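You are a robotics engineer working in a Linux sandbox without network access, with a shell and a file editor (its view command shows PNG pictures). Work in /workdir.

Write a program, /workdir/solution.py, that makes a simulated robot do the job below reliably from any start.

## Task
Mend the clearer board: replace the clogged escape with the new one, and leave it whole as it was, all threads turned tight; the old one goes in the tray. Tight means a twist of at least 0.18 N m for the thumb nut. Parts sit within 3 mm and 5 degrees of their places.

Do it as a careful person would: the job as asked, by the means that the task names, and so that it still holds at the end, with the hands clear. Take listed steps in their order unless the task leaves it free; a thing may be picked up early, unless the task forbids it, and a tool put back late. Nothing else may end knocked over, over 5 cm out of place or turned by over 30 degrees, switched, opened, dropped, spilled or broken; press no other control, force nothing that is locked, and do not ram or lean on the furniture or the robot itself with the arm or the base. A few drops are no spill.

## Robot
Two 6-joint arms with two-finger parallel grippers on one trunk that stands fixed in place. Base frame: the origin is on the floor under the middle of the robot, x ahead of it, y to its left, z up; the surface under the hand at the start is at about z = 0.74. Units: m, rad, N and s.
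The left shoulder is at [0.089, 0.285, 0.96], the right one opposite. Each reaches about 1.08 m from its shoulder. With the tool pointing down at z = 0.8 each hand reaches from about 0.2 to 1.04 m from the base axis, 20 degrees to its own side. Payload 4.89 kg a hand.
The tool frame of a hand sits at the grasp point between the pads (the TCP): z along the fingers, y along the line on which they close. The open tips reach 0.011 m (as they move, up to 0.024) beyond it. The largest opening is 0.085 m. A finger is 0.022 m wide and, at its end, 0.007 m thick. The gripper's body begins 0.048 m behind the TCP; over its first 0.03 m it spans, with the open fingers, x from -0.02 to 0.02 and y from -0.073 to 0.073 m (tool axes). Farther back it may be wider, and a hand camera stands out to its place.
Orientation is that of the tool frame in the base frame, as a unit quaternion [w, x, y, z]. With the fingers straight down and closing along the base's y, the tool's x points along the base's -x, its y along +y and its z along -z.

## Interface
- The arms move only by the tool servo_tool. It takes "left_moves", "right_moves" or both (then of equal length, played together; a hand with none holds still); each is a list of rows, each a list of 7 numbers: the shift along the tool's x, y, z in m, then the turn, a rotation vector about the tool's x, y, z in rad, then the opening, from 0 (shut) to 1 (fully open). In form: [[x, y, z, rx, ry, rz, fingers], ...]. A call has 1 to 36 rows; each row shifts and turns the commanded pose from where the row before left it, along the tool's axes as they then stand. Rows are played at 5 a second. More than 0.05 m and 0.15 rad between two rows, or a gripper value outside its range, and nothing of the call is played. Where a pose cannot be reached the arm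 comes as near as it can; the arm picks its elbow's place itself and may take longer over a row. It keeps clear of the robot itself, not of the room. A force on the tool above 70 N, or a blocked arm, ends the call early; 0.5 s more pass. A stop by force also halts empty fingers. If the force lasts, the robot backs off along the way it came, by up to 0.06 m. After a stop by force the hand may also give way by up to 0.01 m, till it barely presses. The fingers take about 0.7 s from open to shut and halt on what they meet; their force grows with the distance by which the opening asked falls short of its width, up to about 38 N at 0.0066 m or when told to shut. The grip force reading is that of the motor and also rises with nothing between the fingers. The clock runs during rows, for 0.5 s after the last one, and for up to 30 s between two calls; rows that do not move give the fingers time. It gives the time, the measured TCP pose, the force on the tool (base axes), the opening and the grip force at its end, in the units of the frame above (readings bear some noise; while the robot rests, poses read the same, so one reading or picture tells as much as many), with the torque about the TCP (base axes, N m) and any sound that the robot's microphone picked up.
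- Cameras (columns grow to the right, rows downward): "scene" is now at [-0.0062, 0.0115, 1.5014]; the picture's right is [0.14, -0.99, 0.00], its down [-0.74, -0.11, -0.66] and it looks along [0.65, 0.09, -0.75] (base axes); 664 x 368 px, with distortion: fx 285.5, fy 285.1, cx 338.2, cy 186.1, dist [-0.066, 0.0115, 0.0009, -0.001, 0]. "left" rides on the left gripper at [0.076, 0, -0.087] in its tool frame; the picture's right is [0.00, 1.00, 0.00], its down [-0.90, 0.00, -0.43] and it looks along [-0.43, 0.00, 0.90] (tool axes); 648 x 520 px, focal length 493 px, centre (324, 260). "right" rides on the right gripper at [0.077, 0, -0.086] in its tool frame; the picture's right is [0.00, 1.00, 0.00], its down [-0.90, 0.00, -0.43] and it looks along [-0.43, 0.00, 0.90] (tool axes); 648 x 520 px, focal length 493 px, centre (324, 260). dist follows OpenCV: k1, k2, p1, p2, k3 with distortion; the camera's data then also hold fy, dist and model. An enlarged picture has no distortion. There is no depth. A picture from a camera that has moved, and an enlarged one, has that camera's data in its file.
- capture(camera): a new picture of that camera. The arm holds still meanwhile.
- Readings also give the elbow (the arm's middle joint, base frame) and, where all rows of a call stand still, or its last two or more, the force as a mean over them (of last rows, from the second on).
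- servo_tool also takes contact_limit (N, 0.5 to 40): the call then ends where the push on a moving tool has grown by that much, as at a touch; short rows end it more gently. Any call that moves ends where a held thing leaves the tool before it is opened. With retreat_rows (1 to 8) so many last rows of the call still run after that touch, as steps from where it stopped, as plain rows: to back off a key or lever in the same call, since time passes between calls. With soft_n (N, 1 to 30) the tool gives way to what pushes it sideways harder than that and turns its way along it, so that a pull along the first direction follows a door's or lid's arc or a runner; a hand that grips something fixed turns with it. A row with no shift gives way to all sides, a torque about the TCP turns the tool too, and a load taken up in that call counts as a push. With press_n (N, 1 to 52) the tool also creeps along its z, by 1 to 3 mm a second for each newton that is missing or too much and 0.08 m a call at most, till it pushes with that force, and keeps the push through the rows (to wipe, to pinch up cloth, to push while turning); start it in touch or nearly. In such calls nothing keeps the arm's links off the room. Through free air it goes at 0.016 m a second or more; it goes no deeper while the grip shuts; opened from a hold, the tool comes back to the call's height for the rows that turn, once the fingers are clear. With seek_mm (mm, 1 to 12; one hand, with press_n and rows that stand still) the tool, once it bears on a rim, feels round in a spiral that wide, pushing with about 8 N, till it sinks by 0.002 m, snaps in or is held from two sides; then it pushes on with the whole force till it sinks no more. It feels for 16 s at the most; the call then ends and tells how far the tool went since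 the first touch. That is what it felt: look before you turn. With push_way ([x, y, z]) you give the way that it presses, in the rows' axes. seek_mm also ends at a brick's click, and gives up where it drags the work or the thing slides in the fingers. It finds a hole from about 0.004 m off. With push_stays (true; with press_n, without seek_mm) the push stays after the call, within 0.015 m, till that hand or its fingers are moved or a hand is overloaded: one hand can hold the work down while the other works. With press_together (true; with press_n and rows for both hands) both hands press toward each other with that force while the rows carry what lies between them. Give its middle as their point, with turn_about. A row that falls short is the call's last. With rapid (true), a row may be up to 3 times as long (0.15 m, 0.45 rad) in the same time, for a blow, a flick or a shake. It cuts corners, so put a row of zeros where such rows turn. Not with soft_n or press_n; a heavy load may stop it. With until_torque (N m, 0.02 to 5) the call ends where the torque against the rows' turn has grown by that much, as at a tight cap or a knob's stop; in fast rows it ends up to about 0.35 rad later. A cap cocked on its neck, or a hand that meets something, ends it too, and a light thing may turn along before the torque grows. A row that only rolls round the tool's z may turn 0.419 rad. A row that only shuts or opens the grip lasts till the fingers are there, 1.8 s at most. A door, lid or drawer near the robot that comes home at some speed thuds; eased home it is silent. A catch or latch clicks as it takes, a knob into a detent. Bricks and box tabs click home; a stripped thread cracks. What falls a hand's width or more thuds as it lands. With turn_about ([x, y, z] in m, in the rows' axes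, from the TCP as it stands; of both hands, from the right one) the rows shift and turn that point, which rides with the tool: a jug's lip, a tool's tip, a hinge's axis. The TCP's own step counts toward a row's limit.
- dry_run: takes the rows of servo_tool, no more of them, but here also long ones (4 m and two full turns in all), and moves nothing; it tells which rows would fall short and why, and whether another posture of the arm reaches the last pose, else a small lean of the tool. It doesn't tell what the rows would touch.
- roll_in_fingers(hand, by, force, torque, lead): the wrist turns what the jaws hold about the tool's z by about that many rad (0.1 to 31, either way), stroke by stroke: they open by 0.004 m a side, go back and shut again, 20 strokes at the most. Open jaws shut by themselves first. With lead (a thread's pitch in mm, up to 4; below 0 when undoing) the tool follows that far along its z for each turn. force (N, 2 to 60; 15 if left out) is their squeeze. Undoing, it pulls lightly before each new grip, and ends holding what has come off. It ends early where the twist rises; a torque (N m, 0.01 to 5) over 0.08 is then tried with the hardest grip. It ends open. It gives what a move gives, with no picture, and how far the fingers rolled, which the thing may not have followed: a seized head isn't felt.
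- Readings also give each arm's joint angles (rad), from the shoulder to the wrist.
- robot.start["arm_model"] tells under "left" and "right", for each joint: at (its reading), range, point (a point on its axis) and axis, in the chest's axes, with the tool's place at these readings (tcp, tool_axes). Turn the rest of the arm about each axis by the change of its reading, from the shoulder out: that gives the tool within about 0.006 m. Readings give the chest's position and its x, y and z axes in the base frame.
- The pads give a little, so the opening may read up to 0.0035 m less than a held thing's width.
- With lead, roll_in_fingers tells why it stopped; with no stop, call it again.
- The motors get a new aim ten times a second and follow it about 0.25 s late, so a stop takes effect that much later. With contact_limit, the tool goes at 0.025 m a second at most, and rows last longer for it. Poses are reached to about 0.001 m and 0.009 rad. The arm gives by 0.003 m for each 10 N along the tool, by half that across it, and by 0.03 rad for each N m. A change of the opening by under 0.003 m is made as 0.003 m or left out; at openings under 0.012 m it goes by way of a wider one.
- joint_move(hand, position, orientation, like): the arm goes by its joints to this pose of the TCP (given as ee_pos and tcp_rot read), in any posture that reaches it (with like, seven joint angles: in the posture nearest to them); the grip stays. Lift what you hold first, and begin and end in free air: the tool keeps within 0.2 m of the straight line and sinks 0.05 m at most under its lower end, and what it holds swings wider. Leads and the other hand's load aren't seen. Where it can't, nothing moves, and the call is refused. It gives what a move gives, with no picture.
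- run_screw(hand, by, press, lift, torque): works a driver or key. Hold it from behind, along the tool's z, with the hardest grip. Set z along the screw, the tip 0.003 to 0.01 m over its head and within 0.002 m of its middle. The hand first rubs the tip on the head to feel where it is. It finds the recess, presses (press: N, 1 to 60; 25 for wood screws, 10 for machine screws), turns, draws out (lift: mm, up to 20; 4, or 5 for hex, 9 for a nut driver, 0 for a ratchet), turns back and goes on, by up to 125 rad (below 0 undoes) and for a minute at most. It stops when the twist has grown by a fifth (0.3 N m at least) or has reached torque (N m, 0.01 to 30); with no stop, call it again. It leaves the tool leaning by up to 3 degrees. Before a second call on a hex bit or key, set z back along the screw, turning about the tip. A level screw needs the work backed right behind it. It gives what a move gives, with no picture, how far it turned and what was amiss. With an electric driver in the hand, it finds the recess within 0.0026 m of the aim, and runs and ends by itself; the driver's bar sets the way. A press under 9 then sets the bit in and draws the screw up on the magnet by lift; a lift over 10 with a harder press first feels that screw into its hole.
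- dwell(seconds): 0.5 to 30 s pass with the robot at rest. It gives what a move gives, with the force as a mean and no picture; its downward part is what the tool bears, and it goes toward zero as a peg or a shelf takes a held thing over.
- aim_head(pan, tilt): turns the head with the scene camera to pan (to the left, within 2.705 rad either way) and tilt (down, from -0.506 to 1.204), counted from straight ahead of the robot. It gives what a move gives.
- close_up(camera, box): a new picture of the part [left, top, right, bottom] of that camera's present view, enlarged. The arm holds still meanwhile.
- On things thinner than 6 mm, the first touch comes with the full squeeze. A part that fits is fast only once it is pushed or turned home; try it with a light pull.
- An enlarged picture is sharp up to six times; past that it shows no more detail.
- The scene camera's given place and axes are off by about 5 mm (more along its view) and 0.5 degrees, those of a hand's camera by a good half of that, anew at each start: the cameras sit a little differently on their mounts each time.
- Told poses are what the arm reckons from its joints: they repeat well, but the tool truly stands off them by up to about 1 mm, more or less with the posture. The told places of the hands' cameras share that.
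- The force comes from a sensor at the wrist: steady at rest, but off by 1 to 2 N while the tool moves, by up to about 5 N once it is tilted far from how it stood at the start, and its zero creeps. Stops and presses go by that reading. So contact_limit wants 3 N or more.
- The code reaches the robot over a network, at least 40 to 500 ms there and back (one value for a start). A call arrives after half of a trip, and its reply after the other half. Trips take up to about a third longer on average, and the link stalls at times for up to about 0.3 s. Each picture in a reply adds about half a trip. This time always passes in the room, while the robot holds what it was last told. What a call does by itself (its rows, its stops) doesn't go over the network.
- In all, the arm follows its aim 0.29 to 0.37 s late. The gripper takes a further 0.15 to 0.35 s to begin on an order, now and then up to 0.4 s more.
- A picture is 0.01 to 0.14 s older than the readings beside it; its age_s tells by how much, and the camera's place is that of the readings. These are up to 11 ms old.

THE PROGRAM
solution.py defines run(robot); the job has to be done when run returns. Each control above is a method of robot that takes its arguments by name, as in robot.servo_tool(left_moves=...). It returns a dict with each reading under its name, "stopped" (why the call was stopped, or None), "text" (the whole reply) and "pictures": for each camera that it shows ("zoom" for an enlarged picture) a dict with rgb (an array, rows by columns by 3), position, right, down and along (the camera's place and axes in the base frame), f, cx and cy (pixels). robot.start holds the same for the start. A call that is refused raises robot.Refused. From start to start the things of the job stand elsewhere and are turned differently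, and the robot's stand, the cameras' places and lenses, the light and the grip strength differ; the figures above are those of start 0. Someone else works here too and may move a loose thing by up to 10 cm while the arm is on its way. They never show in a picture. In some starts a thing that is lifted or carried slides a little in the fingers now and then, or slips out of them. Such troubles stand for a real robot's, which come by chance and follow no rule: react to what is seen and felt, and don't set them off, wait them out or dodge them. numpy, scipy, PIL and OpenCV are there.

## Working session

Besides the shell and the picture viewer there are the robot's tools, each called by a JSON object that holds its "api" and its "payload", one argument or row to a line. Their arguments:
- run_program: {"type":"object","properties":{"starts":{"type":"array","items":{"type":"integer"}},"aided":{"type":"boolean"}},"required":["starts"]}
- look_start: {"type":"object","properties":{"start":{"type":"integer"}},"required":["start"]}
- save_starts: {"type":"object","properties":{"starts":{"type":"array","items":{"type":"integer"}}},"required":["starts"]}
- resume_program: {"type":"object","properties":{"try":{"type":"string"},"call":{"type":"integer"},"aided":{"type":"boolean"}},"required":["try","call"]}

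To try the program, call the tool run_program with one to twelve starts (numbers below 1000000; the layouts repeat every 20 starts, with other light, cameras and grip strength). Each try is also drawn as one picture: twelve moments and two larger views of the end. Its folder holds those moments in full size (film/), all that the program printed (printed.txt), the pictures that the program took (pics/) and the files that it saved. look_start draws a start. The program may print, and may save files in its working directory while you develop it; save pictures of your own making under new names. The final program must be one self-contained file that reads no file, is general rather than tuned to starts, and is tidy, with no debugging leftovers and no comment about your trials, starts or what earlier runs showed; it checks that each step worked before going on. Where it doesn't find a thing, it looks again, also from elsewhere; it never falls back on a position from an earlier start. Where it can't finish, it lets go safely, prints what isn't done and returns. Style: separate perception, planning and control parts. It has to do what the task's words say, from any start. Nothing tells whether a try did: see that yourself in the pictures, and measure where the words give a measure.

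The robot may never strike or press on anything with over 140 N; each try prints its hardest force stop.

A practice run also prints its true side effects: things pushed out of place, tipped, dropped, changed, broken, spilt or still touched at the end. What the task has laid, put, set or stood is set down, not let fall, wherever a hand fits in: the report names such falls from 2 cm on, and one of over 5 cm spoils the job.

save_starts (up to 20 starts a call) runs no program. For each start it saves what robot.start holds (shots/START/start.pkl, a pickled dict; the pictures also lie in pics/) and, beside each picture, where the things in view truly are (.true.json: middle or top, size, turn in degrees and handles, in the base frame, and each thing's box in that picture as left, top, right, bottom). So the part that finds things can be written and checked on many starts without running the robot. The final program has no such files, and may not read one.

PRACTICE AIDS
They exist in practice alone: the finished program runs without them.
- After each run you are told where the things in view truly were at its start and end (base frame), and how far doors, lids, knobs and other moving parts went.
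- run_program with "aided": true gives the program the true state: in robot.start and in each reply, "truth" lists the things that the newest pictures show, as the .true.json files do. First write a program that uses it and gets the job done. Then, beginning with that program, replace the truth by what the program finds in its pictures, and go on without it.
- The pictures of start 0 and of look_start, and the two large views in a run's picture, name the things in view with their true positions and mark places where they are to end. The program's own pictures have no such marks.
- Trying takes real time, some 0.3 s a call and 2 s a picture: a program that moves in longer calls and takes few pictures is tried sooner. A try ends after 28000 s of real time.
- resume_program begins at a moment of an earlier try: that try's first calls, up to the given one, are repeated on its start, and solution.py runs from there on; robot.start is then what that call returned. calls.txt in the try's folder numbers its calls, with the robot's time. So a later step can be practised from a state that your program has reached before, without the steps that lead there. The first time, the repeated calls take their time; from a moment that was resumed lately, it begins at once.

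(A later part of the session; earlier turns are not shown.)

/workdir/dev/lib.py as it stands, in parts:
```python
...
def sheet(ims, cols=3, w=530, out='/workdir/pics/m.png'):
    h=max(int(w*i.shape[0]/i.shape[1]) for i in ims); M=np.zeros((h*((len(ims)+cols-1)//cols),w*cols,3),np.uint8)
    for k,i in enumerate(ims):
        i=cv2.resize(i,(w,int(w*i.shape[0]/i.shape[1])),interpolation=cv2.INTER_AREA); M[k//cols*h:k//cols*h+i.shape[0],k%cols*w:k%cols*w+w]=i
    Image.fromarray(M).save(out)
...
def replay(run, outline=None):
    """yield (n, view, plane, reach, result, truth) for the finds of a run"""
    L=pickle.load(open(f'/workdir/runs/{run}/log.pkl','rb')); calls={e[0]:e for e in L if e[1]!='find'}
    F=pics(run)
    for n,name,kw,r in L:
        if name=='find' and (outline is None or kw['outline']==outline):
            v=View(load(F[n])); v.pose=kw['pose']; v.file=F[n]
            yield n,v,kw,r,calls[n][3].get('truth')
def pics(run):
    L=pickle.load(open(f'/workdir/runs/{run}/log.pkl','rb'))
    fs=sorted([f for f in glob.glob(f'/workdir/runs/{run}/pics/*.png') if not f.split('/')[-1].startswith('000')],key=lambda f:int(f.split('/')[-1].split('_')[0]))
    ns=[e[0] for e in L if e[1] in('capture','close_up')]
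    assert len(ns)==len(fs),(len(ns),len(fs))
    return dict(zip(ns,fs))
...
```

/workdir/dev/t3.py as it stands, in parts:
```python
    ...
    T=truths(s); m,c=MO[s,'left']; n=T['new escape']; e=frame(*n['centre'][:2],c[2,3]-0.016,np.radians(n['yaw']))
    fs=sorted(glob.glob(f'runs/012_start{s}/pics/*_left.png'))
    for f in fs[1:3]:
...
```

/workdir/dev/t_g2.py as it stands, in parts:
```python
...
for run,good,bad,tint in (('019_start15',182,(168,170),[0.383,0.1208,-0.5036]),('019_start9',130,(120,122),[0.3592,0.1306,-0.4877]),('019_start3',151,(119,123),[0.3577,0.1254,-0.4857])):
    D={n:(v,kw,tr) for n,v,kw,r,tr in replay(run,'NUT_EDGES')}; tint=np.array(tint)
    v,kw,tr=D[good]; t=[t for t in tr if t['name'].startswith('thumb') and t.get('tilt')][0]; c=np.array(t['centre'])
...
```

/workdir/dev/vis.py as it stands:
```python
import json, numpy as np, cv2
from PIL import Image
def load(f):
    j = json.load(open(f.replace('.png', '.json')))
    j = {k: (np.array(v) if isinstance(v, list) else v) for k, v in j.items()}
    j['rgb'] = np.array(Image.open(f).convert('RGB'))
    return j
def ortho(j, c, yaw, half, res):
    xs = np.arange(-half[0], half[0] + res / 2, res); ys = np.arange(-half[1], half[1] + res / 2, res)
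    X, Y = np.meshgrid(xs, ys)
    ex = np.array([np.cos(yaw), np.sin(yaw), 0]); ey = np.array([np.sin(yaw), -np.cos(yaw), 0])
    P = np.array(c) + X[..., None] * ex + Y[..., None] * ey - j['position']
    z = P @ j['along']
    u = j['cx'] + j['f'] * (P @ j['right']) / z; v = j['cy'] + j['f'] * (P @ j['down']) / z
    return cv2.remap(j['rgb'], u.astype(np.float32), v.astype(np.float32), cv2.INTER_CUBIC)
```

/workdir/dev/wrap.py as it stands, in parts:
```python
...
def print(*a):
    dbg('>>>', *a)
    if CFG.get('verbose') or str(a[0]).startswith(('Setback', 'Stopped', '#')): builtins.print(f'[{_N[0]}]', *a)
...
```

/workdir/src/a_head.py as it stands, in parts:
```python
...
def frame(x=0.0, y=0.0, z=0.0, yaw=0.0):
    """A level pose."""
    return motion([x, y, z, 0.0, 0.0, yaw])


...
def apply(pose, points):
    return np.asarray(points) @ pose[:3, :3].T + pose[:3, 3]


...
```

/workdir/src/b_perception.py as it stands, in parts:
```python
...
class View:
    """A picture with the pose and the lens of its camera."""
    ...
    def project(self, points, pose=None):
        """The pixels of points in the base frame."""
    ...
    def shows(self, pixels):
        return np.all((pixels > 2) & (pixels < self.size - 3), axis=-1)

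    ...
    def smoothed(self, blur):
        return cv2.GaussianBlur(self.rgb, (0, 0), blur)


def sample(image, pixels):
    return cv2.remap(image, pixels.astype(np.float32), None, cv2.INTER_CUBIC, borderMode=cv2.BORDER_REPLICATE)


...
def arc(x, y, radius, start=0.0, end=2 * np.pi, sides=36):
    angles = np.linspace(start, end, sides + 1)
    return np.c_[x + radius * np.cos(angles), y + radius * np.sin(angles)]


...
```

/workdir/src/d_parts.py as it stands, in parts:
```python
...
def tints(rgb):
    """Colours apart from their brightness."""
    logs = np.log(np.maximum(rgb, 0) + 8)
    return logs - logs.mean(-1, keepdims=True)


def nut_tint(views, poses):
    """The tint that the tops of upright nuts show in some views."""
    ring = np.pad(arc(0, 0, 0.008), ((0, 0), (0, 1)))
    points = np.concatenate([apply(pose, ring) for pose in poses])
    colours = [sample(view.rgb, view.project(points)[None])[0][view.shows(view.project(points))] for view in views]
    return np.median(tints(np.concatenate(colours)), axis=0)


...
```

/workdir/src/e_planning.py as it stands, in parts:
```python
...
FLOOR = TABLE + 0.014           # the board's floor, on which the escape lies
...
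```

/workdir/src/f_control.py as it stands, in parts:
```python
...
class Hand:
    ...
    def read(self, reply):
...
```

View /workdir/pics/m.png

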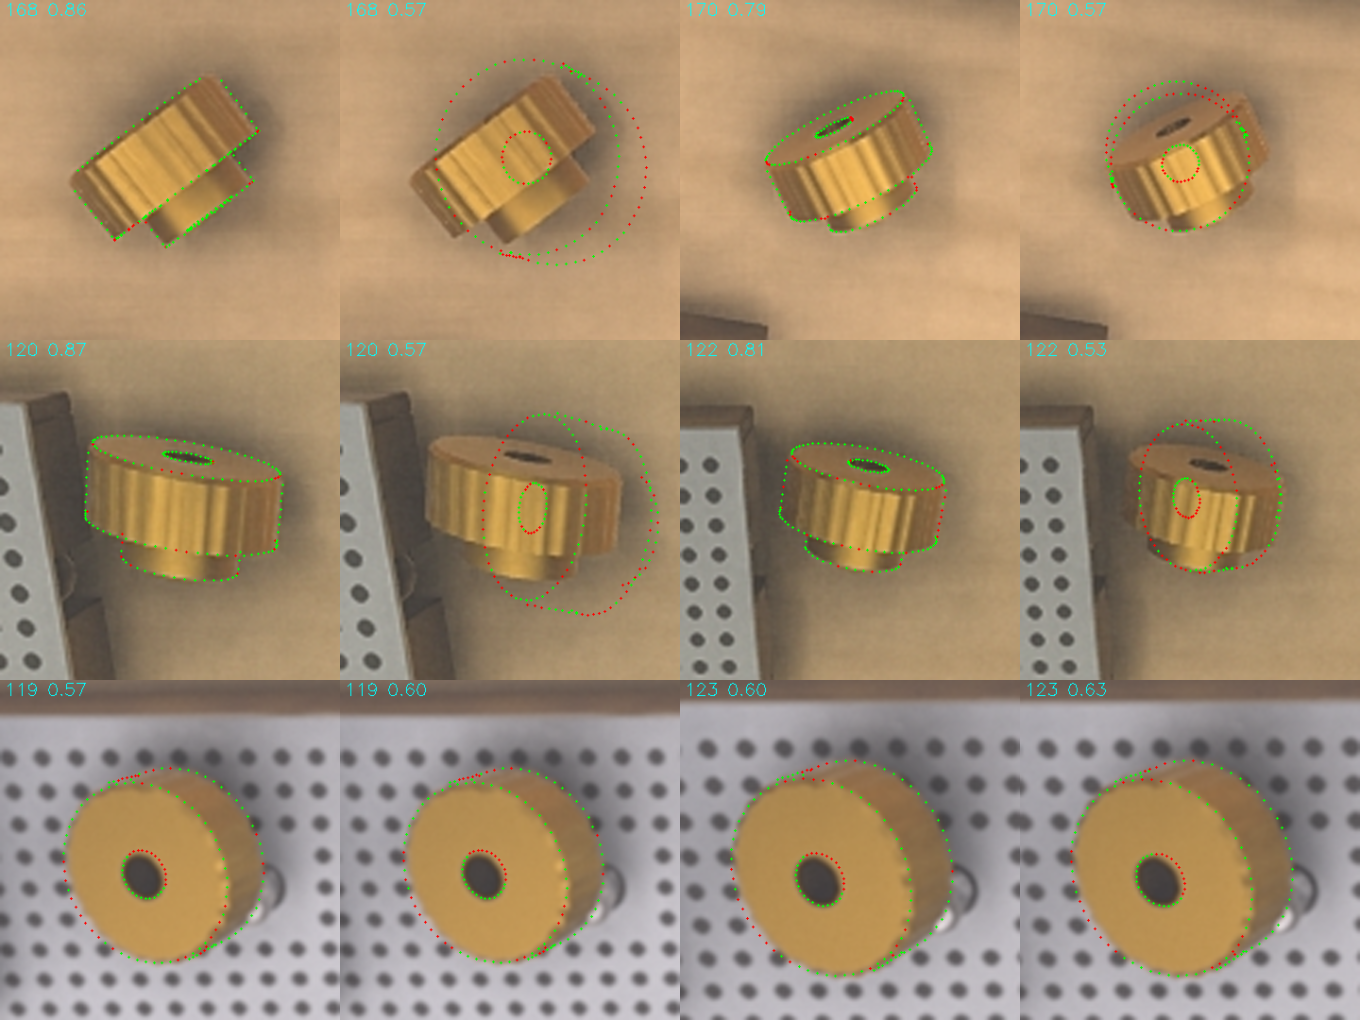

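```bash
cd /workdir; cat > dev/t_tint.py <<'EOF'
exec(open('dev/lib.py').read())
def run_tint(run):
    L=pickle.load(open(f'/workdir/runs/{run}/log.pkl','rb')); F=pics(run)
    caps=[e for e in L if e[1]=='capture' and e[2]['camera']=='left']; cal=caps[1:9]
    T=[t for e in cal for t in e[3]['truth'] if t['name'].startswith('thumb')]
    return L,F,caps,nut_tint([View(load(F[e[0]])) for e in cal],[frame(*c[:2],0.787) for c in {tuple(t['centre']) for t in T}])
if __name__=='__main__':
  for run in sorted(glob.glob('runs/01[56]_*')):
    run=run[5:]
    L,F,caps,tint=run_tint(run); N=[];Fl=[];Fr=[]; worst=[]
    board=[t for e in caps for t in e[3]['truth'] if t['name'].startswith('clearer')][0]; B=frame(*board['centre'][:2],FLOOR,np.radians(board['yaw']))
    for e in caps[9:]:
        v=View(load(F[e[0]])); im=tints(v.smoothed(1.0)); al=im@tint/(tint@tint); ac=norm(im-al[...,None]*tint,axis=2)/norm(tint); M=np.dstack([al,ac]).astype(np.float32)
        def get(P):
            px=v.project(P); px=px[v.shows(px)&(px[:,1]<300)]
            return sample(M,px[None])[0] if len(px) else np.zeros((0,2))
        for t in e[3]['truth']:
            if t['name'].startswith('thumb'):
                g=get(np.array(t['centre'])+np.pad(arc(0,0,0.009),((0,0),(0,1)))+[0,0,0.005]); N.append(g)
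                if len(g)>30 and np.median(g[:,0])>0.3: worst.append(np.median(g[:,0]))
        Fl.append(get(apply(B,[(x,y,0) for x in np.r_[-0.2:0.2:0.01] for y in (-0.09,0.09)]))); Fr.append(get(apply(B,[(x,y,0.01) for x in np.r_[-0.2:0.2:0.01] for y in (-0.105,0.105)])))
    q=lambda A,p:'along %s across %s'%tuple(np.round(np.percentile(np.concatenate(A)[:,i],p),2) for i in (0,1))
    print(run[4:].ljust(8),'%.2f'%norm(tint),'nut',q(N,[15,50,90]),'worst %.2f'%min(worst),'| floor',q(Fl,[90]),'| frame',q(Fr,[90]))
EOF
time python3 dev/t_tint.py
```

```text
start0   0.47 nut along [0.88 1.   1.08] across [0.   0.01 0.04] worst 0.96 | floor along [0.46] across [0.06] | frame along [0.61] across [0.19]
start1   0.54 nut along [0.88 0.96 1.08] across [0.   0.01 0.02] worst 0.89 | floor along [0.46] across [0.08] | frame along [0.64] across [0.2]
start14  0.58 nut along [0.96 1.   1.07] across [0.   0.   0.01] worst 0.93 | floor along [0.48] across [0.08] | frame along [0.65] across [0.19]
start2   0.46 nut along [0.43 1.05 1.32] across [0.02 0.04 0.1 ] worst 0.57 | floor along [0.77] across [0.19] | frame along [0.79] across [0.21]
start3   0.61 nut along [1.01 1.03 1.05] across [0.01 0.01 0.03] worst 1.02 | floor along [0.43] across [0.1] | frame along [0.57] across [0.2]
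start4   0.58 nut along [0.99 1.04 1.09] across [0.   0.01 0.02] worst 1.01 | floor along [0.45] across [0.09] | frame along [0.61] across [0.19]
start10  0.65 nut along [0.96 1.01 1.04] across [0.01 0.02 0.04] worst 0.94 | floor along [0.45] across [0.06] | frame along [0.47] across [0.07]
start11  0.61 nut along [0.92 0.99 1.1 ] across [0.   0.01 0.04] worst 0.80 | floor along [0.55] across [0.07] | frame along [0.69] across [0.18]
start13  0.54 nut along [0.67 0.99 1.1 ] across [0.   0.02 0.05] worst 0.94 | floor along [0.49] across [0.08] | frame along [0.65] across [0.2]
start15  0.65 nut along [0.96 1.04 1.06] across [0.01 0.02 0.04] worst 1.01 | floor along [0.51] across [0.08] | frame along [0.64] across [0.18]
start16  0.56 nut along [0.93 0.99 1.07] across [0.   0.01 0.01] worst 0.90 | floor along [0.48] across [0.07] | frame along [0.63] across [0.19]
start18  0.61 nut along [0.85 1.02 1.06] across [0.01 0.01 0.04] worst 0.99 | floor along [0.45] across [0.08] | frame along [0.59] across [0.19]
start19  0.59 nut along [0.47 1.02 1.07] across [0.01 0.02 0.05] worst 0.90 | floor along [0.51] across [0.16] | frame along [0.56] across [0.19]
start5   0.60 nut along [0.83 0.9  1.1 ] across [0.01 0.01 0.06] worst 0.88 | floor along [0.49] across [0.09] | frame along [0.63] across [0.19]
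start6   0.63 nut along [0.99 1.03 1.07] across [0.   0.   0.02] worst 1.01 | floor along [0.46] across [0.06] | frame along [0.6] across [0.16]
start7   0.60 nut along [0.97 1.01 1.05] across [0.   0.01 0.02] worst 0.98 | floor along [0.56] across [0.14] | frame along [0.69] across [0.19]
start8   0.49 nut along [0.98 1.04 1.09] across [0.   0.01 0.01] worst 1.01 | floor along [0.41] across [0.07] | frame along [0.57] across [0.2]
start9   0.62 nut along [0.98 1.04 1.09] across [0.   0.01 0.02] worst 1.01 | floor along [0.49] across [0.06] | frame along [0.63] across [0.16]
real	0m21.368s
user	0m18.963s
sys	0m0.695s
```

```bash
cd /workdir; cat > dev/t_tint2.py <<'EOF'
__name__='x'; exec(open('dev/t_tint.py').read()); ims=[]
for run in ('015_start2','016_start19','016_start13'):
    L,F,caps,tint=run_tint(run); k=0
    for n,v,kw,r,tr in replay(run,'NUT_EDGES'):
        if v.file.endswith('left.png') and k<4:
            k+=1; im=tints(v.smoothed(1.0)); al=im@tint/(tint@tint); ac=norm(im-al[...,None]*tint,axis=2)/norm(tint)
            o=v.rgb.astype(np.uint8).copy(); m=(al-ac>0.68).astype(np.uint8); cv2.drawContours(o,cv2.findContours(m,cv2.RETR_LIST,cv2.CHAIN_APPROX_NONE)[0],-1,(255,0,255),1); ims.append(o[:340,100:560])
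sheet(ims,4,380)
EOF
python3 dev/t_tint2.py
```

```text
(no output)
```

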